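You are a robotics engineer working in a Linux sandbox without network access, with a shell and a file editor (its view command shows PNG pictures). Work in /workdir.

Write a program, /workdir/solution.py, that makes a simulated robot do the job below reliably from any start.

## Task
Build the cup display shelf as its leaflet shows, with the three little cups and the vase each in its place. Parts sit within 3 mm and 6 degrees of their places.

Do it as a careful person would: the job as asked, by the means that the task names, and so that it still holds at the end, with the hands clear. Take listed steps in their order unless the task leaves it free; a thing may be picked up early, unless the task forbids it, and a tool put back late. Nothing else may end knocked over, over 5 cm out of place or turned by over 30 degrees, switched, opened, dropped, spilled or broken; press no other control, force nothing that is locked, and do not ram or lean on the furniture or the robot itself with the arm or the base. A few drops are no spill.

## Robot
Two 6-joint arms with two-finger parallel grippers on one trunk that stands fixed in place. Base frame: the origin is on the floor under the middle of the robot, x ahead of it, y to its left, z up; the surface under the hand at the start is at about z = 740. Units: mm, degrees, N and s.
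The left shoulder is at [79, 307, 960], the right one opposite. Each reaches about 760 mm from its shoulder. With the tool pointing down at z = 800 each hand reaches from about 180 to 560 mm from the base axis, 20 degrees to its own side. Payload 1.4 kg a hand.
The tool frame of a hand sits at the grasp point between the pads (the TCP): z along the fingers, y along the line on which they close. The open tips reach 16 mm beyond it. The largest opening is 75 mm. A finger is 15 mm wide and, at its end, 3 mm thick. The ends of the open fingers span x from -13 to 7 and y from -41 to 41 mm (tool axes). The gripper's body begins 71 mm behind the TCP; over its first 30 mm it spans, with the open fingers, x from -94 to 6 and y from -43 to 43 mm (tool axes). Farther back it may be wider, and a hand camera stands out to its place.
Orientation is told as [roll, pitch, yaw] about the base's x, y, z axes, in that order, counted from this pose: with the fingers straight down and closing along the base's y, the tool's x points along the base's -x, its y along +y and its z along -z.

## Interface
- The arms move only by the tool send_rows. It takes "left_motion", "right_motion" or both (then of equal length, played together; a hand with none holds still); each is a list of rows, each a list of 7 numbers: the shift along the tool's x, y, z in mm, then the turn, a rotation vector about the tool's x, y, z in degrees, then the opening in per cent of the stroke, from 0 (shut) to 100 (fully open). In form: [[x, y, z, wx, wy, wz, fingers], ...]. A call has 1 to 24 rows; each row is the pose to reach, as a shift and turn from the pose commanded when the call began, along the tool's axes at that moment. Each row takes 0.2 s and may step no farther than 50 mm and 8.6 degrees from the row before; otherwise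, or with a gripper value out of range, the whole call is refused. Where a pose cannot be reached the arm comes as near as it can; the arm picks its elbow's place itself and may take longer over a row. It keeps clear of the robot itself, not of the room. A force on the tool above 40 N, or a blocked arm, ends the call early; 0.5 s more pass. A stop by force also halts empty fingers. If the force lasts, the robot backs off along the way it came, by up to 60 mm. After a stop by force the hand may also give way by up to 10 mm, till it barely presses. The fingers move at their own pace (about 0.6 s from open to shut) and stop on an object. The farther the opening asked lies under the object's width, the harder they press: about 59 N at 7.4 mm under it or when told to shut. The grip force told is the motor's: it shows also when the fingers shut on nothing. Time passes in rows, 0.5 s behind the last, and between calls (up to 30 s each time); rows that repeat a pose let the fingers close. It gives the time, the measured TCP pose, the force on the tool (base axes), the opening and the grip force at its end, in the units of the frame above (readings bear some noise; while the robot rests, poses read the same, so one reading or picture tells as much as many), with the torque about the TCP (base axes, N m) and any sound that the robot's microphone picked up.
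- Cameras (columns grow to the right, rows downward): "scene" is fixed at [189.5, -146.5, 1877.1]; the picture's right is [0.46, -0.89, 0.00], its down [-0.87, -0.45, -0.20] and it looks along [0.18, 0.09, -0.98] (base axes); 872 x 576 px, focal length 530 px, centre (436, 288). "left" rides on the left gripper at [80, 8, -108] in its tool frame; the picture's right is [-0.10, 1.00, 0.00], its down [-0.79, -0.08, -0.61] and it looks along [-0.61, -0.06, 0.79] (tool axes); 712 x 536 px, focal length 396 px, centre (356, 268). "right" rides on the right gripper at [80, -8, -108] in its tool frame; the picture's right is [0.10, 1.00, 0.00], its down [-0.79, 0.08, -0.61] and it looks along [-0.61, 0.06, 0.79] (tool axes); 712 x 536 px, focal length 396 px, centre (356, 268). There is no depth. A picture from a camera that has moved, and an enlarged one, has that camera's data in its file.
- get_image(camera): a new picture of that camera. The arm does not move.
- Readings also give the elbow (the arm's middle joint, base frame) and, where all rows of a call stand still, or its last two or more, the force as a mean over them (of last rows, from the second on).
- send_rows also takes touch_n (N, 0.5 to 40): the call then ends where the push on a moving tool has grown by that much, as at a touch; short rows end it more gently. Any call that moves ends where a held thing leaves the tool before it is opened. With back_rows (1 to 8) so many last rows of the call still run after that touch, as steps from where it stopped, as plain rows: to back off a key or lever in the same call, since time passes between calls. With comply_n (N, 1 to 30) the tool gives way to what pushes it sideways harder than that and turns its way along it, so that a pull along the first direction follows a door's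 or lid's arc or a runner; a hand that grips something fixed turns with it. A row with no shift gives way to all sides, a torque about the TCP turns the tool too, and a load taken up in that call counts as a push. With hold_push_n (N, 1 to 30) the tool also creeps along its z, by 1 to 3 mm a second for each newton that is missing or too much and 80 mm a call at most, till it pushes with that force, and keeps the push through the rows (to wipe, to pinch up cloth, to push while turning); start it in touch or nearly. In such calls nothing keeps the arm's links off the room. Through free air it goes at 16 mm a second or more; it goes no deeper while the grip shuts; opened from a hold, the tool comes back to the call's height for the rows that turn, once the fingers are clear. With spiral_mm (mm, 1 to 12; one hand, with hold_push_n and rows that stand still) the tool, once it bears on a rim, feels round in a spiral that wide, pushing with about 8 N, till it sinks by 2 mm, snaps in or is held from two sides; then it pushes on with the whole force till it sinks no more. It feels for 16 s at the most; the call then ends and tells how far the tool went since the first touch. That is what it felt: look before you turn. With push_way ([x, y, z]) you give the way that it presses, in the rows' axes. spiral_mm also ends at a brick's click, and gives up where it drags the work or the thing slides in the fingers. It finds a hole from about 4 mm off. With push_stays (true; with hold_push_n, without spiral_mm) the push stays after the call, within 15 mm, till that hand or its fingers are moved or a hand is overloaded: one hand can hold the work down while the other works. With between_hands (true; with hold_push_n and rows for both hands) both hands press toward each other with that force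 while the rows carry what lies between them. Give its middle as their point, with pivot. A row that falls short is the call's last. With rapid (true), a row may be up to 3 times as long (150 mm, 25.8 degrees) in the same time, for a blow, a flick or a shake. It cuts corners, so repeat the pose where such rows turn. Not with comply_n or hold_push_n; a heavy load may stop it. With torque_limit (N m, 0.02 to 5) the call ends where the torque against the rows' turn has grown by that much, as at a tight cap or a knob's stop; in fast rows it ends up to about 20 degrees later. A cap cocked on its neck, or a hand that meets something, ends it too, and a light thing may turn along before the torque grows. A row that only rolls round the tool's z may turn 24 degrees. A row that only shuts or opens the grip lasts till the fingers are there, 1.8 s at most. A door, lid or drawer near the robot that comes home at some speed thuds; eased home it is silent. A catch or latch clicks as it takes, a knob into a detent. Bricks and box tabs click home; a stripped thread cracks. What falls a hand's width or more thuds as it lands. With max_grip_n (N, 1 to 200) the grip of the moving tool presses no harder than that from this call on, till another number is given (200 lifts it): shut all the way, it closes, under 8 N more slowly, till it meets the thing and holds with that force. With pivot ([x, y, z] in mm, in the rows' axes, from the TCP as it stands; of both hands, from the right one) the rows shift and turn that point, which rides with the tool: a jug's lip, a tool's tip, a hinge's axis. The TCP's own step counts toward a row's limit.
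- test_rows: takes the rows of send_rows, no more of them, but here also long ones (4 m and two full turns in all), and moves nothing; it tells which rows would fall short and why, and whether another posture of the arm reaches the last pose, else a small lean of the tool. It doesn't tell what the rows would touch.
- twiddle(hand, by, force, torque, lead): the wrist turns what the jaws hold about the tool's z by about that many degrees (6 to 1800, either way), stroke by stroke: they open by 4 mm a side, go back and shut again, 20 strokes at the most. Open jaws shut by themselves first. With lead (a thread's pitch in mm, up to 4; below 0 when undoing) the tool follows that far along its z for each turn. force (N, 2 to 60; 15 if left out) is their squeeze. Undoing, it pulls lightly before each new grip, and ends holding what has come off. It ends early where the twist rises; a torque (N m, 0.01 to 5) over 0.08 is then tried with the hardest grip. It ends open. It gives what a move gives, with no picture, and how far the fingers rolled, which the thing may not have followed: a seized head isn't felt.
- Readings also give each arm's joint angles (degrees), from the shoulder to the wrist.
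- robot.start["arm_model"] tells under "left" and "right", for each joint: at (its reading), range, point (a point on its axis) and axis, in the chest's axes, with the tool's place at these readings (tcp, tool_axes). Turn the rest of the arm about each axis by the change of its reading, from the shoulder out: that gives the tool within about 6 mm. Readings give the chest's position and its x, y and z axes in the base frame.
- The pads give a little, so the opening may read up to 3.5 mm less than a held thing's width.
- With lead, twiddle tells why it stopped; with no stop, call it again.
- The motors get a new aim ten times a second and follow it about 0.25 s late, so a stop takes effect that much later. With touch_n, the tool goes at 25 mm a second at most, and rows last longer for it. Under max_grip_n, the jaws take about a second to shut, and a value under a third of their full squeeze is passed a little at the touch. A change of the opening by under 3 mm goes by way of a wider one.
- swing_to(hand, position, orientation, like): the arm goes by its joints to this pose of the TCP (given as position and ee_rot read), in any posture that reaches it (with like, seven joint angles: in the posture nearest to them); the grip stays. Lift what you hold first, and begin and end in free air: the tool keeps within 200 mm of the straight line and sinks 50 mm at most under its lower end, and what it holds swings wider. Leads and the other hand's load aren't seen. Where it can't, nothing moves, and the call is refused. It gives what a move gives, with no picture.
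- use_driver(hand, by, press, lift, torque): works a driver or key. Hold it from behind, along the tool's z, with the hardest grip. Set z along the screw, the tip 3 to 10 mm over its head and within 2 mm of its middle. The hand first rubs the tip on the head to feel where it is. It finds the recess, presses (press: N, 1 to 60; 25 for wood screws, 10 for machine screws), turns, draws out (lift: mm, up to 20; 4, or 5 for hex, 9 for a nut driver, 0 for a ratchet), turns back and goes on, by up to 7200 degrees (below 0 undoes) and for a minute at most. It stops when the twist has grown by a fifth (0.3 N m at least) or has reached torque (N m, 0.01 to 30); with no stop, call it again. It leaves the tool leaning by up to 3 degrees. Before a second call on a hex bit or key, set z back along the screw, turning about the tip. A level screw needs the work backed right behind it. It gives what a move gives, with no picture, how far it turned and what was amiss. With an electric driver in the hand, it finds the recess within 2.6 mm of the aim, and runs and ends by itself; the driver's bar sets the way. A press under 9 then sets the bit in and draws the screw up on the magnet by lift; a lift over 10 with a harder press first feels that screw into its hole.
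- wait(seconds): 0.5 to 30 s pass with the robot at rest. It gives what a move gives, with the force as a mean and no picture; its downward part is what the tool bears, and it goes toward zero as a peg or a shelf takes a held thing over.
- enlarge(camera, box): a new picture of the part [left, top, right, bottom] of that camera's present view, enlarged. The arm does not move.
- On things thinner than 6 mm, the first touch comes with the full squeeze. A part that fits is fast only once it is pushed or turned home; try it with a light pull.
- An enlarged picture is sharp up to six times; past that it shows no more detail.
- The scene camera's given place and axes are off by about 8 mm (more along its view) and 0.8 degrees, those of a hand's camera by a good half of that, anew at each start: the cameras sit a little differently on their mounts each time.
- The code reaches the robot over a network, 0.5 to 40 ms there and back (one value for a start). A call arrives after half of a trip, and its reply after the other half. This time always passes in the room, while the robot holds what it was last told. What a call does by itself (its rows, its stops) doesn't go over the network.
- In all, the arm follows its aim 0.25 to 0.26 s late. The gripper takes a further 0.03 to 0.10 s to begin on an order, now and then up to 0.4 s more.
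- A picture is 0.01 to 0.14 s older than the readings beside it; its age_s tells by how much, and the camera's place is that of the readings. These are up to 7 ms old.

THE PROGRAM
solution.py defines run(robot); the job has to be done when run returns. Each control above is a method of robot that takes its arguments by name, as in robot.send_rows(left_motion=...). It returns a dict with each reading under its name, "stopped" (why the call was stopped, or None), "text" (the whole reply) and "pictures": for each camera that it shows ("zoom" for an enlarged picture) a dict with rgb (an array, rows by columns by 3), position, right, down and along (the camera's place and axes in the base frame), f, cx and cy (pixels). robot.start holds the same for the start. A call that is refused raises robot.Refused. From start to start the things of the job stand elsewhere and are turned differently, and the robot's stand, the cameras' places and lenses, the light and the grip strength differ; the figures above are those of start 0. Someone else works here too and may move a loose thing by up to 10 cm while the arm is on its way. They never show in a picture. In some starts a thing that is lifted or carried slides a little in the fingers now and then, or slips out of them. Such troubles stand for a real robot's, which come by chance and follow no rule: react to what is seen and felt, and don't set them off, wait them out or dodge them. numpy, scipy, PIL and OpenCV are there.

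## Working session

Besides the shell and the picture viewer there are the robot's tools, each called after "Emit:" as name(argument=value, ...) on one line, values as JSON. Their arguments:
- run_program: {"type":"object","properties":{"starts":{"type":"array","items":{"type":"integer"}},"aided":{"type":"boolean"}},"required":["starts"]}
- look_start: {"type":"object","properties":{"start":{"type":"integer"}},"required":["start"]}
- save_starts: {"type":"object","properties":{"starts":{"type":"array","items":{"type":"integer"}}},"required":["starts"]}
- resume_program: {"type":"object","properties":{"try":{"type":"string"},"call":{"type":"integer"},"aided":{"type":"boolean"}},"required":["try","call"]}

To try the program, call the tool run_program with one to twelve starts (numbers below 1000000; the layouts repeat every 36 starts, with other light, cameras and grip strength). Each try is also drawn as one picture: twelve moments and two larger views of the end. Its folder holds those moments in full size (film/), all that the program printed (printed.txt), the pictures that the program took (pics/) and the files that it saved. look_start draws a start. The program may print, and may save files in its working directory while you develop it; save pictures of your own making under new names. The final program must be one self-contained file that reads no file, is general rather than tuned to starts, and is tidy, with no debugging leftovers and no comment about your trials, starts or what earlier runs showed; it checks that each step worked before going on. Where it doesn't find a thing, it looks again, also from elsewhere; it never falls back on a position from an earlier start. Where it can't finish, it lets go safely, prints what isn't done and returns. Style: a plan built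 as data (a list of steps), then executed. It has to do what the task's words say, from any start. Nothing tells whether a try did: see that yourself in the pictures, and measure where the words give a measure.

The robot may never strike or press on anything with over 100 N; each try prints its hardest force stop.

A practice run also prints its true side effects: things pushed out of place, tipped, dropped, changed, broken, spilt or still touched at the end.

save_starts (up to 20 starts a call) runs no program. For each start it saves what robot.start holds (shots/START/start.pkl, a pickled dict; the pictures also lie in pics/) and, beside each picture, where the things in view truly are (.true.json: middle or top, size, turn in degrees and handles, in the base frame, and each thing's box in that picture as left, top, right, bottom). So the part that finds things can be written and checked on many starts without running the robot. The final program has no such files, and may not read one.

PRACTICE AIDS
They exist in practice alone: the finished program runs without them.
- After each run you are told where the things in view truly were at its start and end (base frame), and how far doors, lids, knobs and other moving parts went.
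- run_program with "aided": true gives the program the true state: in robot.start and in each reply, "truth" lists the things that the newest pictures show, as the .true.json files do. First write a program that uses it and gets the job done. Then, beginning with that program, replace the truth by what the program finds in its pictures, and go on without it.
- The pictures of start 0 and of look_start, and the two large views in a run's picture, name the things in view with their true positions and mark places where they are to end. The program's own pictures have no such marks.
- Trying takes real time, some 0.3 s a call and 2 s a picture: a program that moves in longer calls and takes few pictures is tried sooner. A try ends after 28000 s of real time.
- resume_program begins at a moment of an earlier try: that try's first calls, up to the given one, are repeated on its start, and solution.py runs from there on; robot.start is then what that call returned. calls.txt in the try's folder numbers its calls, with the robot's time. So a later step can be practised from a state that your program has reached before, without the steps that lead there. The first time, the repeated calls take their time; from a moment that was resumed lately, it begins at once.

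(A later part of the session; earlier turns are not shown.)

```bash
cd /workdir; cat src/f_*.py
```

```text
# ---------------------------------------------------------------- planning grasps and paths

FAR = 60.0
HOVER = 35.0
LIFT = 42.0
TRANSIT_MARGIN = 28.0
EASY, HARD = 9.0, 13.0
JOINT_WEIGHTS = np.array([7.0, 6, 6, 4, 4, 2])


def ball_gap(these, those):
    these, those = these[..., None, :], those[..., None, :, :]
    return (length(these[..., :3] - those[..., :3]) - these[..., 3] - those[..., 3]).min((-1, -2))


def gripper_ball(tools):
    centres = moved(tools, np.array([[-40.0, 0, -40]]))
    return np.concatenate([centres, np.full(centres.shape[:-1] + (1,), 80)], -1)


class Obstacles:
    """Everything that a hand has to keep clear of.  The other hand is parked, or else in the postures beside."""

    def __init__(self, world, hand, parts, beside=None):
        self.hand, self.floor, self.failures, other = hand, world.floor, world.failures, world.other(hand)
        beside = np.array([other.parking] if beside is None else beside)
        tools, posed = other.pose(beside), [(p.shape, p.pose) for p in parts]
        if other.part:
            posed += [(other.part.shape, tool @ other.carried()) for tool in tools]
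        self.things = [(shape.hull, shape.solids, T, 0) for shape, T in posed]
        self.things += [(s, [s], np.eye(4), 6) for s in world.walls + [PLATFORM, POLE]]
        self.corners = np.concatenate([np.zeros((0, 3))] + [moved(T, shape.corners) for shape, T in posed])
        self.balls = np.concatenate([other.balls(beside), gripper_ball(tools)], 1).reshape(-1, 4)
        solids = [(s, T, -1.2) for shape, T in posed[:len(parts) + 1] for s in shape.solids]
        solids += [(s, tools[0] @ T, 2) for s, T in gripper_solids(other.width)]
        self.screens = Screens(solids, other.balls(beside[0]))

    def gaps(self, points, radii=0.0):
        """How far each point or ball is from the nearest obstacle."""
        gaps = np.minimum(points[..., 2] - self.floor, FAR + radii)
        low, high = [f(points.reshape(-1, 3), 0) for f in (np.min, np.max)]
        for hull, solids, T, margin in self.things:
            corners = moved(T, hull.corners)
            if np.maximum(corners.min(0) - high, low - corners.max(0)).max() < gaps.max():
                local = moved(inv(T), points)
                near = hull.box_distance(local) - margin < gaps
                if near.any():
                    gaps[near] = np.minimum(gaps[near], np.min([s.distance(local[near]) for s in solids], 0) - margin)
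        return gaps - radii

    def arm_gaps(self, q):
        arm = self.hand.balls(q)
        mutual = np.minimum(ball_gap(arm[..., 3:, :], self.balls) - 20, ball_gap(gripper_ball(self.hand.pose(q)), self.balls))
        own = ball_gap(arm[..., 17:, :], arm[..., :6, :]) - 45
        return np.min([self.gaps(arm[..., 3:, :3], arm[..., 3:, 3]).min(-1), mutual, own], 0)

    def gripper_gap(self, tools, width):
        """The least distance of the gripper from any obstacle over these tool poses."""
        gap = self.gaps(moved(tools, gripper_points(width))).min()
        corners = moved(inv(tools), self.corners[length(self.corners - tools[0, :3, 3]) < 170])
        return min([gap] + [s.distance(corners - T[:3, 3]).min(initial=FAR) for s, T in gripper_solids(width)])

    def misgiving(self, tools):
        """A cost for tool poses that are like one at which something went wrong before."""
        cost = np.zeros(len(tools))
        for failed in self.failures:
            cost += EASY * np.exp(-length(between(failed, tools)) / 16)
        return cost

    def way_in(self, tool, grasp):
        """The least room for the open gripper on its way to a grasp."""
        backs = np.linspace(0, 1, 5) ** 1.3 * (grasp.depth + HOVER)
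        return self.gripper_gap(tool @ shift(0, 0, -backs), grasp.opening)

    def clearances(self, q):
        """The room round the arm, its gripper and its load at each of these readings."""
        points = thinned(gripper_points(self.hand.width), 14)
        if self.hand.part:
            points = np.r_[points, moved(self.hand.carried(), thinned(self.hand.part.shape.skin, 12))]
        return np.minimum(self.gaps(moved(self.hand.pose(q), points)).min(-1), self.arm_gaps(q))

    def route(self, goal):
        """Postures that lead from the present one to the goal along straight lines of the joints."""
        hand = self.hand
        ends = np.array([hand.q, goal])
        tight = self.clearances(ends)
        places = hand.pose(ends)[:, :3, 3]

        def free(a, b, margin):
            q = np.linspace(a, b, int(length((b - a) * JOINT_WEIGHTS) / 22) + 2)
            away = length(hand.pose(q)[:, None, :3, 3] - places)
            return (self.clearances(q) > (tight - 3 + 0.35 * away).min(1).clip(max=margin)).all()

        if free(*ends, TRANSIT_MARGIN):
            return [goal]
        tools = hand.pose(ends)
        raised = [shift(0, 0, up) @ T @ turn(Y, tilt) for T in tools for up in (40, 90, 150) for tilt in (0, -12, 12)]
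        vias = hand.readings(np.array(raised))
        for margin, count in ((TRANSIT_MARGIN, 50), (TRANSIT_MARGIN * 0.7, 150), (TRANSIT_MARGIN * 0.4, 200)):
            share = RANDOM.uniform(-0.1, 1.1, (count, 1))
            extra = ends[0] + share * (ends[1] - ends[0]) + (0, -14, -10, 5, 0, 0) + RANDOM.normal(size=(count, 6)) * 12
            nodes = np.r_[vias, extra]
            nodes = nodes[room_to_limits(nodes) > 3]
            nodes = np.r_[ends, nodes[self.clearances(nodes) > min(margin, tight.min())]]
            costs, checked = length((nodes[:, None] - nodes) * JOINT_WEIGHTS) + 80, set()
            while len(checked) < 300:
                before = shortest_path(costs, indices=1, return_predecessors=True)[1]
                if before[0] < 0:
                    break
                path = [0]
                while path[-1] != 1:
                    path.append(before[path[-1]])
                for leg in set(zip(path, path[1:])) - checked:
                    checked.add(leg)
                    if not free(*nodes[list(leg)], margin):
                        costs[leg] = costs[leg[::-1]] = np.inf
                        break
                else:
                    return list(nodes[path[1:]])
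        return None


class Grasp:
    """The tool's pose in a part's frame and the part's width there.

    opening: that of the fingers on their way in and out; depth: how far back they are clear of the part.
    """

    def __init__(self, pose, width, opening, depth):
        self.pose, self.width, self.opening, self.depth = pose, width, opening, depth

    def back(self, way):
        return self.pose @ shift(0, 0, -way)


class Grasps:
    """Ways to grip a shape, each with a cost for how poor a hold it gives, and each at all the shape's twins."""
    known = {}

    def __init__(self, shape, grasps, costs):
        self.shape, self.all, self.costs = shape, grasps, np.array(costs)
        self.poses = shape.twins @ np.array([g.pose for g in grasps])[:, None]
        self.depths = np.array([g.depth for g in grasps])
        outlines = {w: thinned(gripper_points(w), 26) for w in {g.opening for g in grasps}}
        self.outlines = np.array([np.resize(outlines[g.opening], (90, 3)) for g in grasps])

    def one(self, kind, twin):
        grasp = self.all[kind]
        return Grasp(self.poses[kind, twin], grasp.width, grasp.opening, grasp.depth)

    @classmethod
    def of(cls, shape):
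        if shape not in cls.known:
            found, taken, backs = [], set(), np.arange(0, 100, 5.0)
            tips = moved(shift(0, 0, -backs), thinned(gripper_points(0), 8))
            for point, axis, width in shape.grips:
                in_slot = isinstance(shape, Board) and axis == X
                opening = min(width + (8.5 if in_slot else 20), 75)
                points = moved(shift(0, 0, -backs[:6:2]), gripper_points(opening))
                angles = np.arange(130, 235, 5) if in_slot else np.arange(0, 360, 10)
                jaws = shift(*point) @ turn(Z, 90 * (axis == X)) @ turn(Y, angles)
                for T in np.r_[jaws, jaws @ HALF_TURN] @ shift(*-PAD):
                    keys = {tuple(np.rint(twin[:3] * 9.7).ravel()) for twin in shape.twins @ T}
                    own = moved(inv(T), shape.corners)
                    if keys & taken or min(s.distance(own - at[:3, 3]).min() for s, at in gripper_solids(opening)) < 1.8:
                        continue
                    taken |= keys
                    gap = shape.distance(moved(T, points)).min()
                    if gap > 1.8:
                        depth = backs[(shape.hull.distance(moved(T, tips)).min(1) > 5).argmax()]
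                        cost = length(point - shape.centre) / 70 + 4 / gap + depth / 80
                        found.append((Grasp(T, width, opening, depth), cost))
            cls.known[shape] = cls(shape, *zip(*found))
        return cls.known[shape]


class Spot:
    """A pose in which a part can rest, with the cost of each hand, kind of grasp and twin there.

    The costs begin as rough figures and are settled one by one, when a plan needs them.
    onward is the same spot at the time when the part is taken from it again.
    """

    def __init__(self, pose, support=None, entry=0.0, toll=0.0):
        self.pose, self.support, self.entry, self.toll = pose, support, entry, toll
        self.costs = self.posture = self.settled = self.obstacles = self.grasps = None
        self.onward = self

    @staticmethod
    def stages(tools, depths):
        """The tool at the grasp, lifted from it and drawn back from it."""
        return np.stack([tools, shift(0, 0, LIFT) @ tools, tools @ shift(0, 0, -depths - HOVER)], -3)

    def rate(self, obstacles, grasps):
        self.obstacles, self.grasps, tools = obstacles, grasps, self.pose @ grasps.poses
        self.posture = np.full((len(obstacles),) + tools.shape[:2], np.inf)
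        self.costs, self.settled = self.posture.copy(), np.zeros(self.posture.shape, bool)
        likely = np.argwhere((moved(tools, PALM.corners)[..., 2].min(-1) > TABLE + 6) & (tools[..., 2, 2] < 0.1))
        for i, near in enumerate(obstacles):
            q = near.hand.readings(self.stages(tools[tuple(likely.T)], grasps.depths[likely[:, 0]]))
            room = room_to_limits(q).min(1)
            (kinds, twins), q, room = likely[room > 3].T, q[room > 3], room[room > 3]
            if len(kinds):
                tool = tools[kinds, twins]
                tilt, stretch = np.arccos(-tool[:, 2, 2].clip(-1, 1)) / DEG, (-15 - q[:, 0, 2]).clip(0)
                gaze = np.arcsin(unit((tool @ near.hand.mount.value - tool)[:, :3, 3])[:, 2]) / DEG
                posture = (tilt / 45) ** 2 + (stretch / 18) ** 2 + ((40 - gaze).clip(0) / 20) ** 2 + 3 * np.exp(-room / 6)
                posture += grasps.costs[kinds] / 2 + near.misgiving(tool)
                gap = near.gaps(moved(tool, grasps.outlines[kinds])).min(1)
                camera = near.gaps(moved(tool, ARM_BALLS[6][-2:, :3]), ARM_BALLS[6][-2:, 3]).min(1)
                rough = 1 + 5 / gap.clip(0.1) + 15 / camera.clip(0.1)
                self.posture[i, kinds, twins] = posture
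                self.costs[i, kinds, twins] = np.where((gap > 2) & (camera > 7), posture + rough, np.inf)
        return self

    def best(self, hand, kind):
        return hand, kind, self.costs[hand, kind].argmin()

    def settle(self, way):
        obstacles, grasp = self.obstacles[way[0]], self.grasps.one(*way[1:])
        tool = self.pose @ grasp.pose
        self.costs[way], self.settled[way] = np.inf, True
        gap = obstacles.way_in(tool, grasp)
        if gap > 2:
            shut = obstacles.gripper_gap(shift(0, 0, np.linspace(0, LIFT, 5)) @ tool, grasp.width)
            arm = obstacles.arm_gaps(obstacles.hand.readings(self.stages(tool, grasp.depth))).min()
            if shut > 2 and arm > 7:
                eye = (tool @ obstacles.hand.mount.value)[:3, 3]
                hidden = obstacles.screens.hide(eye, moved(self.pose, self.grasps.shape.core[::3])).mean()
                self.costs[way] = self.posture[way] + 5 / gap + 5 / shut + 15 / arm + 4 * hidden ** 2


class Leg:
    """One carry: a hand takes the part with a grasp, and sets it down at a spot as one of its twins."""

    def __init__(self, hand, kind, start, spot):
        grasps = start.grasps
        self.hand, self.spot = start.obstacles[hand].hand, spot
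        self.grasp = grasps.one(*start.best(hand, kind)[1:])
        self.twin = grasps.poses[spot.best(hand, kind)[1:]] @ inv(self.grasp.pose)


def cheapest_chain(*layers):
    """The cheapest way through one spot of each layer: its cost and its legs."""
    while True:
        spent, leaving, arriving = np.zeros((1, 1, 1)), [], []
        for here, there in zip(layers, layers[1:]):
            leaving.append(np.array([spot.onward.costs for spot in here]).min(-1) + spent)
            arriving.append(np.array([spot.costs + spot.toll for spot in there]).min(-1) + leaving[-1].min(0))
            spent = arriving[-1].min((1, 2), keepdims=True)
        if not np.isfinite(spent.min()):
            return None
        chain, to = [], spent.argmin()
        for k in reversed(range(len(leaving))):
            hand, kind = np.unravel_index(arriving[k][to].argmin(), arriving[k][to].shape)
            start = leaving[k][:, hand, kind].argmin()
            chain.insert(0, (hand, kind, layers[k][start].onward, layers[k + 1][to]))
            to = start
        ways = [(spot, spot.best(hand, kind)) for hand, kind, *spots in chain for spot in spots]
        if all(spot.settled[way] for spot, way in ways):
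            return spent.min(), [Leg(*link) for link in chain]
        for spot, way in ways:
            if not spot.settled[way]:
                spot.settle(way)


def stations(world, part, others):
    """Spots where a part may be put down, to be gripped anew."""
    shape, holder, spots = part.shape, world.holder, []
    obstacles = Obstacles(world, world.hands[0], others)
    obstacles.floor = 0
    if shape.tenon and holder.found:
        for x, y in HOLDER_SLOTS:
            pose = holder.pose @ shift(x, y, HOLDER.top)
            if obstacles.gaps(moved(pose, np.array([[0, 0, 20.0]])))[0] > 12:
                spots.append(Spot(pose, holder, TENON, toll=3))
    places = grid(np.arange(230, 600, 12), np.arange(-520, 520, 15), [0])
    bare = (world.bare > 0.6 * world.seen) | (world.seen == 0) & (world.kit_area.distance(CELLS) < 0)
    for rest in shape.rests(True)[isinstance(shape, Upright):]:
        round_ = shape.profile is not None and abs(rest[2, 2]) > 0.9
        wishes = grid((270, 350, 430), range(-420, 421, 70)) if round_ else grid((290, 420), range(-360, 361, 144))
        for yaw in range(0, 1 if round_ else 360 if rest[2, 2] < 0.9 else 180, 30):
            poses = shift(*places.T) @ turn(Z, yaw) @ rest
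            points = moved(poses, np.r_[thinned(shape.skin, 20), shape.hull.corners[::max(len(shape.hull.corners) // 8, 1)]])
            under = np.rint((points[..., :2] - CELLS[0, :2]) / CELL).astype(int)
            fine = bare[(under[..., 0] * CELL_COLUMNS + under[..., 1]).clip(0, len(CELLS) - 1)].mean(1) > 0.85
            if fine.any():
                poses, room = poses[fine], obstacles.gaps(points[fine]).min(1)
                merits = room - length(poses[:, :2, 3] - wishes[:, None]) / 3 - 1e3 * (room < 9)
                spots += [Spot(poses[i], toll=3 + 25 / room[i]) for i in set(merits.argmax(1)) if room[i] >= 9]
    return spots


class Imagined:
    """A part where it will be, or might be."""

    def __init__(self, shape, pose):
        self.shape, self.pose, self.middle = shape, pose, moved(pose, shape.centre[None])[0]


def can_rise(part, others):
    """Whether nothing is in the way of lifting a part straight up."""
    points = moved(shift(0, 0, np.linspace(14, LIFT, 6)) @ part.pose, part.shape.skin)
    near = [p for p in others if length(p.middle - part.middle) < 200]
    return all(p.shape.distance(moved(inv(p.pose), points)).min() > -2.5 for p in near)


def can_lift(world, part, others):
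    """Whether a hand could take a part out from among the others."""
    spots = [Spot(part.pose).rate([Obstacles(world, hand, others) for hand in world.hands], Grasps.of(part.shape))]
    return can_rise(part, others) and bool(cheapest_chain(spots, spots))


def plan_transfer(world, part, goal, others, later=None, shun=None):
    """How to bring a part to the goal spot among the others: its cost and its legs, by way of stations if need be.

    With later, the part goes to a station now, and on to the goal only when those things stand round it.
    It only goes to a station if there is no goal, or if it is already held and there is no easy way to the goal.
    Stations lie well away from the point to shun.
    """
    if part.hand:
        held = copy.copy(part.hand.grasp)
        held.pose = inv(part.hand.carried())
        hands, grasps = [part.hand], Grasps(part.shape, [held], [0])
    elif can_rise(part, others):
        hands, grasps = world.hands, Grasps.of(part.shape)
    else:
        return None

    def rated(spots, things):
        obstacles = [Obstacles(world, hand, things) for hand in hands]
        return [spot.rate(obstacles, grasps) for spot in spots]

    start = rated([Spot(part.pose, part.support)], others)
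    if part.hand:
        start[0].costs[:], start[0].settled[:] = 0, True
    goals = rated([goal], later or others) if goal else None
    direct = cheapest_chain(start, goals) if goal and not later else None
    if cost_of(direct) <= EASY:
        return direct
    stops = [spot for spot in stations(world, part, others) if shun is None or length(spot.pose[:2, 3] - shun[:2]) > 150]
    stops = last = rated(stops, others)
    if not stops:
        return direct
    if part.hand or not goal:
        return cheapest_chain(start, stops) or direct
    if later:
        last = [copy.copy(spot) for spot in stops]
        for spot, onward in zip(last, rated([Spot(spot.pose) for spot in stops], later)):
            spot.onward = onward
    return min(direct, cheapest_chain(start, last, goals), key=cost_of) or cheapest_chain(start, stops, last, goals)


def cost_of(plan):
    return plan[0] if plan else np.inf


def shoving_tool(world, part, way, far):
    """A hand, and the first and last pose of its tool, for a push with shut fingers that moves a part so far."""
    others, corners = world.standing(part), moved(part.pose, part.shape.corners)
    tips = np.r_[part.middle[:2], min(part.middle[2] - 1.5, corners[:, 2].min() + 10)] - np.outer(np.arange(0, 150, 2), way)
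    tip = tips[(part.shape.hull.distance(moved(inv(part.pose), tips)) > 14).argmax()]
    lean, roll = grid((5, 20, 35), range(0, 360, 20)).T
    for hand in sorted(world.hands, key=lambda hand: -hand.side * tip[1]):
        reach = tip - hand.shoulder[:3, 3]
        firsts = shift(*tip) @ turn(Z, np.arctan2(reach[1], reach[0]) / DEG) @ turn(Y, -lean) @ turn(Z, roll) @ DOWN @ shift(3, 0, -16)
        before, beside = Obstacles(world, hand, others + [part]), Obstacles(world, hand, others)
        for first in firsts:
            inward = first @ shift(0, 0, np.linspace(-2 * HOVER, 0, 6))
            along = shift(*np.outer(way, np.linspace(0, far + 10, 8))) @ first
            q = hand.readings(np.r_[inward[[0, -1]], along[-1:], along[-1:] @ shift(0, 0, -2 * HOVER)])
            if (room_to_limits(q).min() > 5 and q[:, 2].min() > -45 and beside.arm_gaps(q).min() > 10
                    and min(before.gripper_gap(inward, 0), beside.gripper_gap(along, 0)) > 2):
                return hand, first, along[-1]
    return None


def plan_shove(world, part):
    """A push that brings a part into the open, and whether it can be lifted then."""
    others, shoves, fallback = world.standing(part), [], None
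    level = Obstacles(world, world.hands[0], others)
    level.floor = 0
    for way in ring(1, 0, 18):
        gaps = level.gaps(moved(shift(*np.outer(way, np.linspace(0, 54, 10))) @ part.pose, part.shape.skin)).min(1)
        shoves += [(6 * i - 4 * min(gaps[i], 30) + 20 * way[0], way, 6 * i) for i in (5, 9) if gaps[1:i].min() > min(gaps[0] - 1, 6)]
    for _, way, far in sorted(shoves, key=cost_of):
        frees = can_lift(world, Imagined(part.shape, shift(*far * way) @ part.pose), others)
        shove = shoving_tool(world, part, way, far) if frees or not fallback else None
        if shove and frees:
            return shove, True
        fallback = fallback or shove
    return fallback, False


def viewpoint(world, hand, target, distance, used, subjects=(), beside=None):
    """The cost and the readings of a good posture for looking at a point, away from the camera places used.

    subjects: parts there that should show well; beside: the other hand's postures, if it is not parked.
    """
    steep, leeway = (50, 20) if subjects else (60, 15)
    draws = RANDOM.normal((0, steep, 0, 180, -10, 0), (60, leeway, 0.2, 45, 9, 9), (6000, 6))
    bearing, slope, far, roll, up, aside = draws.T
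    cameras = shift(*target) @ turn(Z, bearing - 90) @ turn(X, -90 - slope) @ shift(0, 0, -distance * np.exp(far))
    cameras = cameras @ turn(Z, roll) @ turn(X, up) @ turn(Y, aside)
    q = hand.readings(cameras @ inv(hand.mount.value))
    costs = ((slope - steep) / leeway) ** 2 + (5 * far) ** 2 + ((up + 9) / 9) ** 2 + (aside / 12) ** 2 + (bearing / 90) ** 2
    costs += np.nan_to_num((q[:, [0, 4, 5]] / (45, 35, 80)) ** 2).sum(1)
    for place in used:
        costs += 6 * np.exp(-length(cameras[:, :3, 3] - place) / (0.3 * distance))
    obstacles, order = Obstacles(world, hand, world.standing(), beside), np.argsort(costs)
    order, best = order[room_to_limits(q[order]) > 5], (np.inf, None)
    skins = [moved(part.pose, thinned(part.shape.skin, part.shape.radius / 4)) for part in subjects]
    for batch in np.array_split(order, 25) if len(order) >= 25 else ():
        for i in batch[obstacles.clearances(q[batch]) > 35][:12] if costs[batch[0]] < best[0] else ():
            hidden = [max(2 * obstacles.screens.hide(cameras[i, :3, 3], skin).mean() - 1, 0) for skin in skins]
            best = min(best, (costs[i] + 14 * np.square(hidden).sum() / max(len(skins), 1), q[i]), key=cost_of)
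    return best
```

```bash
cd /workdir; cat src/h_*.py
```

```text
# ---------------------------------------------------------------- the job

class Step:
    """Puts a part on one that is in place, so far along it, or a board on two uprights."""

    def __init__(self, name, shape, on, at=0.0, glaze=None):
        self.name, self.shape, self.on, self.at, self.glaze = name, shape, on, at, glaze

    def goal(self, placed):
        under = [placed[name] for name in self.on]
        if len(under) == 1:
            pose = under[0].pose @ shift(self.at, 0, under[0].shape.top)
        else:
            level = placed['plinth'].pose
            a, b = [(inv(level) @ p.pose @ (0, 0, p.shape.high, 1))[:3] for p in under]
            pose = level @ shift(*(a + b) / 2) @ turn(Z, np.arctan2(b[1] - a[1], b[0] - a[0]) / DEG)
        return Spot(pose, placed['plinth'], 0 if self.shape.profile is not None else TENON)


PLAN = [
    Step('low left upright', SHORT, on=['plinth'], at=-115),
    Step('low middle upright', SHORT, on=['plinth'], at=20),
    Step('tall right upright', TALL, on=['plinth'], at=115),
    Step('green cup', CUP, on=['plinth'], at=-47.5, glaze='green'),
    Step('vase', VASE, on=['plinth'], at=67.5),
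    Step('four-slot board', FOUR_SLOT, on=['low left upright', 'low middle upright']),
    Step('blue cup', CUP, on=['four-slot board'], glaze='blue'),
    Step('tall left upright', TALL, on=['four-slot board'], at=-42.5),
    Step('second middle upright', SHORT, on=['four-slot board'], at=42.5),
    Step('three-slot board', THREE_SLOT, on=['second middle upright', 'tall right upright']),
    Step('top upright', SHORT, on=['three-slot board']),
    Step('top board', TOP_BOARD, on=['tall left upright', 'top upright']),
    Step('white cup', CUP, on=['top board'], glaze='white'),
    Step('left crest', CREST, on=['top board'], at=-95.5),
    Step('right crest', CREST, on=['top board'], at=95.5),
]

SURVEY = [(330, 400), (560, 380), (560, 90), (330, 90)]
SWEEP = [(x, y) for y in (-450, -270, -90, 90, 270, 450) for x in (320, 540)]
FEELING = [(0, 0), (0, 0), (0, 0), (1.4, 0), (-1.4, 0), (0, 1.4), (0, -1.4)]
TRIES = 12


class Builder:
    def __init__(self, robot):
        self.robot, self.world = robot, World(robot.start)
        self.arms = {hand: Arm(robot, self.world, hand) for hand in self.world.hands}
        self.placed = {'plinth': self.world.plinth}
        self.tries = {step.name: TRIES for step in PLAN}
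        self.creep = {}

    # ------------------------------------------------------------ looking

    def look(self, hand=None):
        world, name = self.world, hand.name if hand else 'scene'
        view = View(world, self.robot.get_image(camera=name)['pictures'][name], hand)
        if hand and hand.width > 70 and not world.kit_area:
            world.find_camera(view)
        world.study(view)
        world.detect_missing(view)
        world.map_table(view)
        return view

    def look_at(self, target, distance, used, subjects=(), hands=None):
        """Looks at a point with a free hand, from a place that differs from the ones used."""
        hands = hands or [hand for hand in self.world.hands if not hand.part]
        (_, q), hand = min(((viewpoint(self.world, hand, target, distance, used, subjects), hand) for hand in hands),
                           key=lambda choice: choice[0][0] + 2 * self.parked(choice[1]))
        if q is not None:
            used.append((hand.pose(q) @ hand.mount.value)[:3, 3])
            with contextlib.suppress(Setback):
                self.go(hand, q, 75)
                self.look(hand)

    def watch(self, hand, tool, support, used):
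        """Brings the other hand's camera to where it shows the held part and what that is to stand on at this tool pose."""
        world, part, other = self.world, hand.part, self.world.other(hand)
        skin = moved(tool @ hand.carried(), part.shape.skin)
        under = [p for p in world.family(support) if p.shape.distance(moved(inv(p.pose), skin)).min() < 2.5]
        beside = np.r_[[hand.q], hand.readings(Spot.stages(tool, hand.grasp.depth))]
        used.append(hand.camera()[0][:3, 3])
        _, q = viewpoint(world, other, part.middle, 290, used, [part] + under, beside)
        if q is not None and not other.part:
            used.append((other.pose(q) @ other.mount.value)[:3, 3])
            with contextlib.suppress(Setback):
                self.arms[other].travel(q)
        if not hand.part:
            raise Setback('it has slipped out')

    def look_on(self, hand):
        """Looks with the other hand, if that is near by."""
        if not self.parked(self.world.other(hand)):
            self.look(self.world.other(hand))

    def survey(self):
        world, used = self.world, []
        self.clear_hands()
        self.look()
        for hand in world.hands:
            for x, y in SURVEY:
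                self.look_at((x, y * hand.side, TABLE), 420, used, hands=[hand])
        world.fix_frame()
        if any(part.found for part in world.parts):
            world.find_walls()
        self.search(world.parts)

    def search(self, parts, everywhere=True):
        """Looks where these parts went missing and then over the whole table, till they are found."""
        used = []

        def look_for(wanted, target, far):
            missing = [part for part in wanted if not part.found]
            if missing:
                self.look_at(target, far, used)
            for part in missing:
                if part.found and part.fallen:
                    part.confirmed = False
                    self.make_sure(part)
                part.fallen |= not part.found and not part.support and bool(part.shape.grips)

        for part in parts:
            for far in (300, 230, 400, 260) if part.missed_at is not None else ():
                look_for([part], (*part.missed_at[:2], min(part.missed_at[2], TABLE + far / 6)), far)
        for far in (300, 380) if everywhere else ():
            for place in SWEEP:
                look_for(parts, (*place, TABLE), far)

    def sighted(self, part):
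        """Whether a picture confirms a part where it is believed to be; looks from other sides if need be."""
        used = []
        for far in (230, 280, 200):
            if part.found and not part.confirmed:
                self.look_at(part.middle, far, used, [part])
        return part.confirmed

    def make_sure(self, part):
        """Gives a part up as lost unless it is sighted; or rather its support, if that is gone too."""
        base = self.world.base_of(part)
        if not self.sighted(part) and part.found:
            base.confirmed = False
            if base is not part and self.sighted(base):
                self.world.lose(part)
            else:
                self.world.lose(base, fallen=base is part)
        return part.found

    def still_there(self, hand, parts):
        """Looks whether these parts stand where they are believed to; hidden ones have the benefit of the doubt."""
        self.look(hand)
        fits = [part.last_fit for part in parts if part.last_fit]
        if parts[0].found and (any(fit.good for fit in fits) or sum(fit.count for fit in fits) < 40):
            return True
        parts[0].confirmed = False
        return False

    # ------------------------------------------------------------ moving

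    @staticmethod
    def parked(hand):
        return np.abs(hand.q - hand.parking).max() < 5

    def park(self, hand):
        if not self.parked(hand):
            self.arms[hand].travel(hand.parking)

    def clear_hands(self):
        for hand in self.world.hands * 2:
            with contextlib.suppress(Setback):
                self.park(hand)

    def go(self, hand, q, opening=None):
        """Takes a hand through free air, once the other has made way."""
        self.park(self.world.other(hand))
        if opening is not None:
            self.arms[hand].opening = opening
        self.arms[hand].travel(q)

    def blame(self, tool, trouble):
        """A setback which later plans try to avoid by another grasp."""
        self.world.failures.append(tool)
        return Setback(trouble)

    def approach(self, part, leg):
        """Brings the open fingers up to a part, and sees that it still lies there with room round it."""
        world, hand, grasp, planned = self.world, leg.hand, leg.grasp, part.pose
        arm = self.arms[hand]
        self.go(hand, arm.readings(planned @ grasp.back(grasp.depth + HOVER)), grasp.opening)
        for near in (False, True):
            if near:
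                arm.slide(part.pose @ grasp.back(grasp.depth))
            seen = self.still_there(hand, [part])
            change = between(planned, part.pose)
            same = length(change[:3]) < 12 and length(change[3:]) < 8
            room = Obstacles(world, hand, world.standing(part)).way_in(part.pose @ grasp.pose, grasp) > 1
            if not (seen and same and room):
                if near:
                    arm.slide(hand.pose() @ shift(0, 0, -HOVER))
                if self.make_sure(part) and length(between(planned, part.pose)[:3]) < 3:
                    raise self.blame(planned @ grasp.pose, 'it is hard to get at from this side')
                raise Setback('it does not lie as it did')

    def pick(self, part, leg):
        world, hand, grasp = self.world, leg.hand, leg.grasp
        arm, tool, pads = self.arms[hand], part.pose @ grasp.pose, PAD + grid([0], (-20, 20), [0])
        arm.ease(part.pose @ grasp.back(grasp.depth), 1.0, pads)
        arm.slide(tool, free=False)
        if length(between(tool, hand.pose())[:3]) < 8:
            arm.ease(tool, 1.3, pads, free=False)
        trouble = 'the fingers do not get round it'
        if length(between(tool, hand.pose())[:3]) < 4.5:
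            arm.jaws(0, max_grip_n=part.shape.squeeze)
            trouble = None if -4.5 < hand.width - grasp.width < 2.5 else f'the fingers shut at {hand.width:.0f} mm'
        if trouble:
            self.back_off(hand, grasp)
            world.shake(world.base_of(part), 3, 2)
            raise self.blame(tool, trouble)
        world.take(hand, part, grasp)
        self.lift(hand, LIFT)
        self.inspect(hand)

    def lift(self, hand, height):
        """Raises a hand, at first by little, so that tenons come straight out of their slots."""
        start = hand.pose()
        if hand.part.shape.profile is None:
            self.arms[hand].slide(shift(0, 0, 13) @ start, free=False)
        self.arms[hand].slide(shift(0, 0, height) @ start, free=False)

    def back_off(self, hand, grasp):
        """Opens the fingers and draws them off a part."""
        arm = self.arms[hand]
        arm.jaws(grasp.opening, max_grip_n=200)
        arm.slide(hand.pose() @ shift(0, 0, -grasp.depth - HOVER), free=False)

    def inspect(self, hand, support=None):
        """Sees how the part lies in the fingers, in which it may have slid, and that its support is still there."""
        hand.grip.loosen([0.25, 0.05, 0.25, 0.1, 0.5, 0.1])
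        self.look_on(hand)
        if not self.still_there(hand, self.world.family(support) if support else [hand.part]) and support:
            self.make_sure(support)
            raise Setback('its support does not stand as it did')

    def put(self, part, leg, goal):
        """Sets the held part down at a spot; goal() tells that spot's pose as it is known at the time."""
        world, hand, spot, feet = self.world, part.hand, leg.spot, part.shape.feet
        arm, planned, used = self.arms[hand], goal(), []

        def tool(up, aside=(0, 0)):
            return shift(0, 0, up) @ goal() @ shift(*aside, 0) @ leg.twin @ inv(hand.carried())

        def miss():
            """How far the part's feet lie off to the side at most, and how high they are on average."""
            off = moved(part.pose @ inv(leg.twin), feet) - moved(goal(), feet)
            return length(off[:, :2]).max(), off[:, 2].mean()

        def line_up(up, new_view):
            """Holds the part over its place; on a support, the other hand looks on."""
            for count in range(5):
                arm.ease(tool(up), 0.6, moved(hand.carried() @ inv(leg.twin), feet))
                if count == 0 and new_view and spot.support:
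                    self.watch(hand, tool(0), spot.support, used)
                self.inspect(hand)
                if miss()[0] < (0.95 if spot.support else 4) and abs(miss()[1] - up) < 3:
                    break

        def press(up, aside=(0, 0)):
            arm.slide(tool(up, aside), free=False)
            if spot.support:
                world.shake(spot.support, 0.3, 0.15)
            return miss()[1]

        def seat(first):
            """Lowers the part till it is down or comes to bear; tells how high it stays."""
            height = press(first)
            for deep in (2, 4.5, 7):
                if height < 1.2:
                    break
                before, height = height, press(-deep)
                if before - 0.5 < height < 3:
                    break
            return height

        def insert():
            for count, aside in enumerate(FEELING):
                line_up(spot.entry + 4.5, count in (0, 2))
                if any(press(spot.entry - deep, aside) < spot.entry - 2.8 for deep in (5, 7)):
                    return seat(-0.7)
            return spot.entry

        def stand():
            for count in range(4):
                line_up(4.5, count == 0)
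                height = seat(0)
                if not spot.support:
                    break
                self.inspect(hand)
                if miss()[0] < 0.95:
                    break
            return height

        if spot.support:
            part.haunts = part.haunts[:1] + [(spot.support, inv(spot.support.pose) @ planned)]
        self.go(hand, arm.readings(tool(LIFT)))
        self.inspect(hand, spot.support)
        if length(between(planned, goal())[:3]) > 12:
            raise Setback('its support has been moved')
        height = insert() if spot.entry else stand()
        if height > 4.2:
            failed = tool(0)
            self.lift(hand, LIFT - height)
            raise self.blame(failed, 'it does not go home')
        if spot.entry:
            world.leave(part, spot.support, goal(), SEATED)
        else:
            turned = part.shape.profile is not None and abs(goal()[2, 2]) > 0.9
            level = shift(*(part.pose @ inv(leg.twin) - goal())[:2, 3], 0) @ goal()
            world.leave(part, spot.support, level, [1.5, 1.5, 0.1, 0.1, 0.1, 0] if turned else [1, 1, 0.5, 0.7, 0.7, 1.5])
        self.back_off(hand, hand.grasp)
        self.look(hand)
        self.look_on(hand)

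    def transfer(self, part, leg, step=None, final=False):
        """Carries out one leg of a plan.

        A cup or vase creeps a little as the fingers let go; that is learnt, in the tool's axes, and allowed for.
        """
        support = leg.spot.support
        local = inv(support.pose) @ leg.spot.pose if support else leg.spot.pose

        def goal():
            return step.goal(self.placed).pose if final else support.pose @ local if support else local

        if not part.hand:
            self.approach(part, leg)
            if step and part not in self.candidates(step):
                raise Setback('from near by it has another colour')
            self.pick(part, leg)
        axes, creep = (goal() @ leg.twin @ leg.grasp.pose)[:3, :3], self.creep.get(part.shape, np.zeros(3))
        self.put(part, leg, lambda: shift(*-axes[:2] @ creep, 0) @ goal())
        if not self.make_sure(part):
            raise Setback('it has not stayed where it was put')
        off = (part.pose - goal())[:2, 3]
        if final and not leg.spot.entry and length(off) < 4:
            self.creep[part.shape] = creep + 0.6 * off @ axes[:2]

    def shove(self, part, hand, first, last):
        """Pushes a part along with the shut fingers."""
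        arm = self.arms[hand]
        self.go(hand, arm.readings(first @ shift(0, 0, -2 * HOVER)), 0)
        if self.still_there(hand, [part]):
            arm.slide(first @ shift(0, 0, -12))
            arm.ease(first, 1.5, PAD[None], free=False)
            arm.slide(last, free=False)
            arm.slide(hand.pose() @ shift(0, 0, -2 * HOVER), free=False)
            part.guess.value = last @ inv(first) @ part.pose
            self.world.lose(part)

    def make_way(self, part, goal):
        """Frees a part that cannot be gripped.

        A loose thing next to it is put aside, or the part is shoved into the open; failing that, a part of
        the shelf is taken off for as long as it takes to fetch this one.
        """
        world, others = self.world, self.world.standing(part)
        shove, frees = (None, False) if part.support else plan_shove(world, part)
        near = [p for p in others if p.shape.grips and length(p.middle - part.middle) < 260]
        for blocker in sorted(near, key=lambda p: (p in self.placed.values(), length(p.middle - part.middle))):
            built_in, rest = blocker in self.placed.values(), [p for p in others if p is not blocker]
            if built_in and frees:
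                break
            aside = can_lift(world, part, rest) and plan_transfer(world, blocker, None, rest + [part], shun=part.middle)
            if aside:
                later = rest + [Imagined(blocker.shape, blocker.pose)]
                self.transfer(blocker, aside[1][0])
                early = built_in and plan_transfer(world, part, goal, world.standing(part), later + [blocker])
                if early:
                    self.transfer(part, early[1][0])
                return
        if shove:
            self.shove(part, *shove)

    # ------------------------------------------------------------ the steps

    def candidates(self, step):
        """The parts that may serve for a step."""
        if step.name in self.placed:
            return [self.placed[step.name]]
        parts = [p for p in self.world.parts if p.shape is step.shape and p not in self.placed.values()]
        if step.glaze and self.world.cup(step.glaze) in parts:
            parts = [self.world.cup(step.glaze)]
        return [p for p in parts if p.hand] or parts

    def think_ahead(self):
        """Plays the steps through in the mind, and fetches now whatever the growing shelf would shut in."""
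        world = self.world
        placed, later = dict(self.placed), world.standing()
        for step in PLAN if world.plinth.found else ():
            goal = step.goal(placed)
            parts = [p for p in self.candidates(step) if p in later]
            if parts:
                plans = {p: plan_transfer(world, p, goal, [t for t in later if t is not p]) for p in parts}
                part = min(parts, key=lambda p: cost_of(plans[p]))
                later.remove(part)
                for _ in range(4):
                    hard = cost_of(plans[part]) > HARD and part.found
                    early = plan_transfer(world, part, goal, world.standing(part), later) if hard else None
                    if cost_of(early) >= cost_of(plans[part]) - 1:
                        break
                    with self.recovering(step.name):
                        self.transfer(part, early[1][0], step)
                    self.put_aside()
                    plans[part] = plan_transfer(world, part, goal, later)
            placed[step.name] = Imagined(step.shape, goal.pose)
            later.append(placed[step.name])

    def in_place(self, step, part, within):
        off = between(step.goal(self.placed).pose, part.pose)
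        turned = step.shape.profile is None and abs(off[5]) > 4
        return part.found and not part.hand and length(off[:3]) < within and length(off[3:5]) < 4 and not turned

    def done(self, step):
        return step.name in self.placed and self.in_place(step, self.placed[step.name], 2.9)

    @contextlib.contextmanager
    def recovering(self, name):
        """After a setback, whatever has gone missing is looked for where it was."""
        try:
            yield
        except Setback as setback:
            print(f'{name}: {setback}')
            self.search([p for p in self.world.parts if not p.found and not p.support], everywhere=False)

    def attempt(self, step):
        """One try at a step, planned from what is known now."""
        world = self.world
        self.tries[step.name] -= 1
        self.search([world.plinth] + [world.base_of(p) for p in self.candidates(step) if not p.found])
        if self.done(step):
            return
        goal = step.goal(self.placed)
        plans = {p: plan_transfer(world, p, goal, world.standing(p)) for p in self.candidates(step) if p.found}
        if not plans or not world.plinth.found:
            self.tries[step.name] -= TRIES // 3
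            raise Setback('it is not to be seen')
        part = min(plans, key=lambda p: (cost_of(plans[p]) - HARD * p.fallen, not p.fallen))
        if not plans[part]:
            part.confirmed = bool(part.hand)
            loose = not part.hand and self.make_sure(part) and not self.done(step)
            if loose and not can_lift(world, part, world.standing(part)):
                self.make_way(part, goal)
            raise Setback('there is no way to grip it as it lies')
        for leg in plans[part][1]:
            self.transfer(part, leg, step, leg.spot is goal)
        if self.in_place(step, part, min(step.shape.leeway + 0.2 * (TRIES - 1 - self.tries[step.name]), 2.5)):
            self.placed[step.name] = part

    def build(self):
        """Works on the first step that is not done, as long as there is one; then looks the shelf over."""
        for _ in range(3):
            while step := next((s for s in PLAN if not self.done(s) and self.tries[s.name] > 0), None):
                if any(earlier.name not in self.placed for earlier in PLAN[:PLAN.index(step)]):
                    return
                with self.recovering(step.name):
                    self.attempt(step)
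            self.review()
            if all(self.done(step) for step in PLAN):
                return

    def review(self):
        """Looks the shelf over from several sides."""
        used = []
        for part in self.placed.values():
            part.confirmed = False
        for along, high in ((-70, 150), (70, 150), (0, 60)):
            self.look_at((self.world.plinth.pose @ (along, 0, high, 1))[:3], 280, used)
        for part in self.placed.values():
            self.make_sure(part)

    def put_aside(self):
        """Sets down what a hand still holds."""
        for hand in self.world.hands * 3:
            plan = hand.part and plan_transfer(self.world, hand.part, None, self.world.standing())
            if plan:
                with self.recovering(hand.part.name):
                    self.transfer(hand.part, plan[1][0])


def run(robot):
    builder = Builder(robot)
    builder.survey()
    builder.think_ahead()
    builder.build()
    builder.put_aside()
    builder.clear_hands()
    missing = [step.name for step in PLAN if not builder.done(step)]
    print('Not done: ' + ', '.join(missing) if missing else 'The shelf is built.')
```

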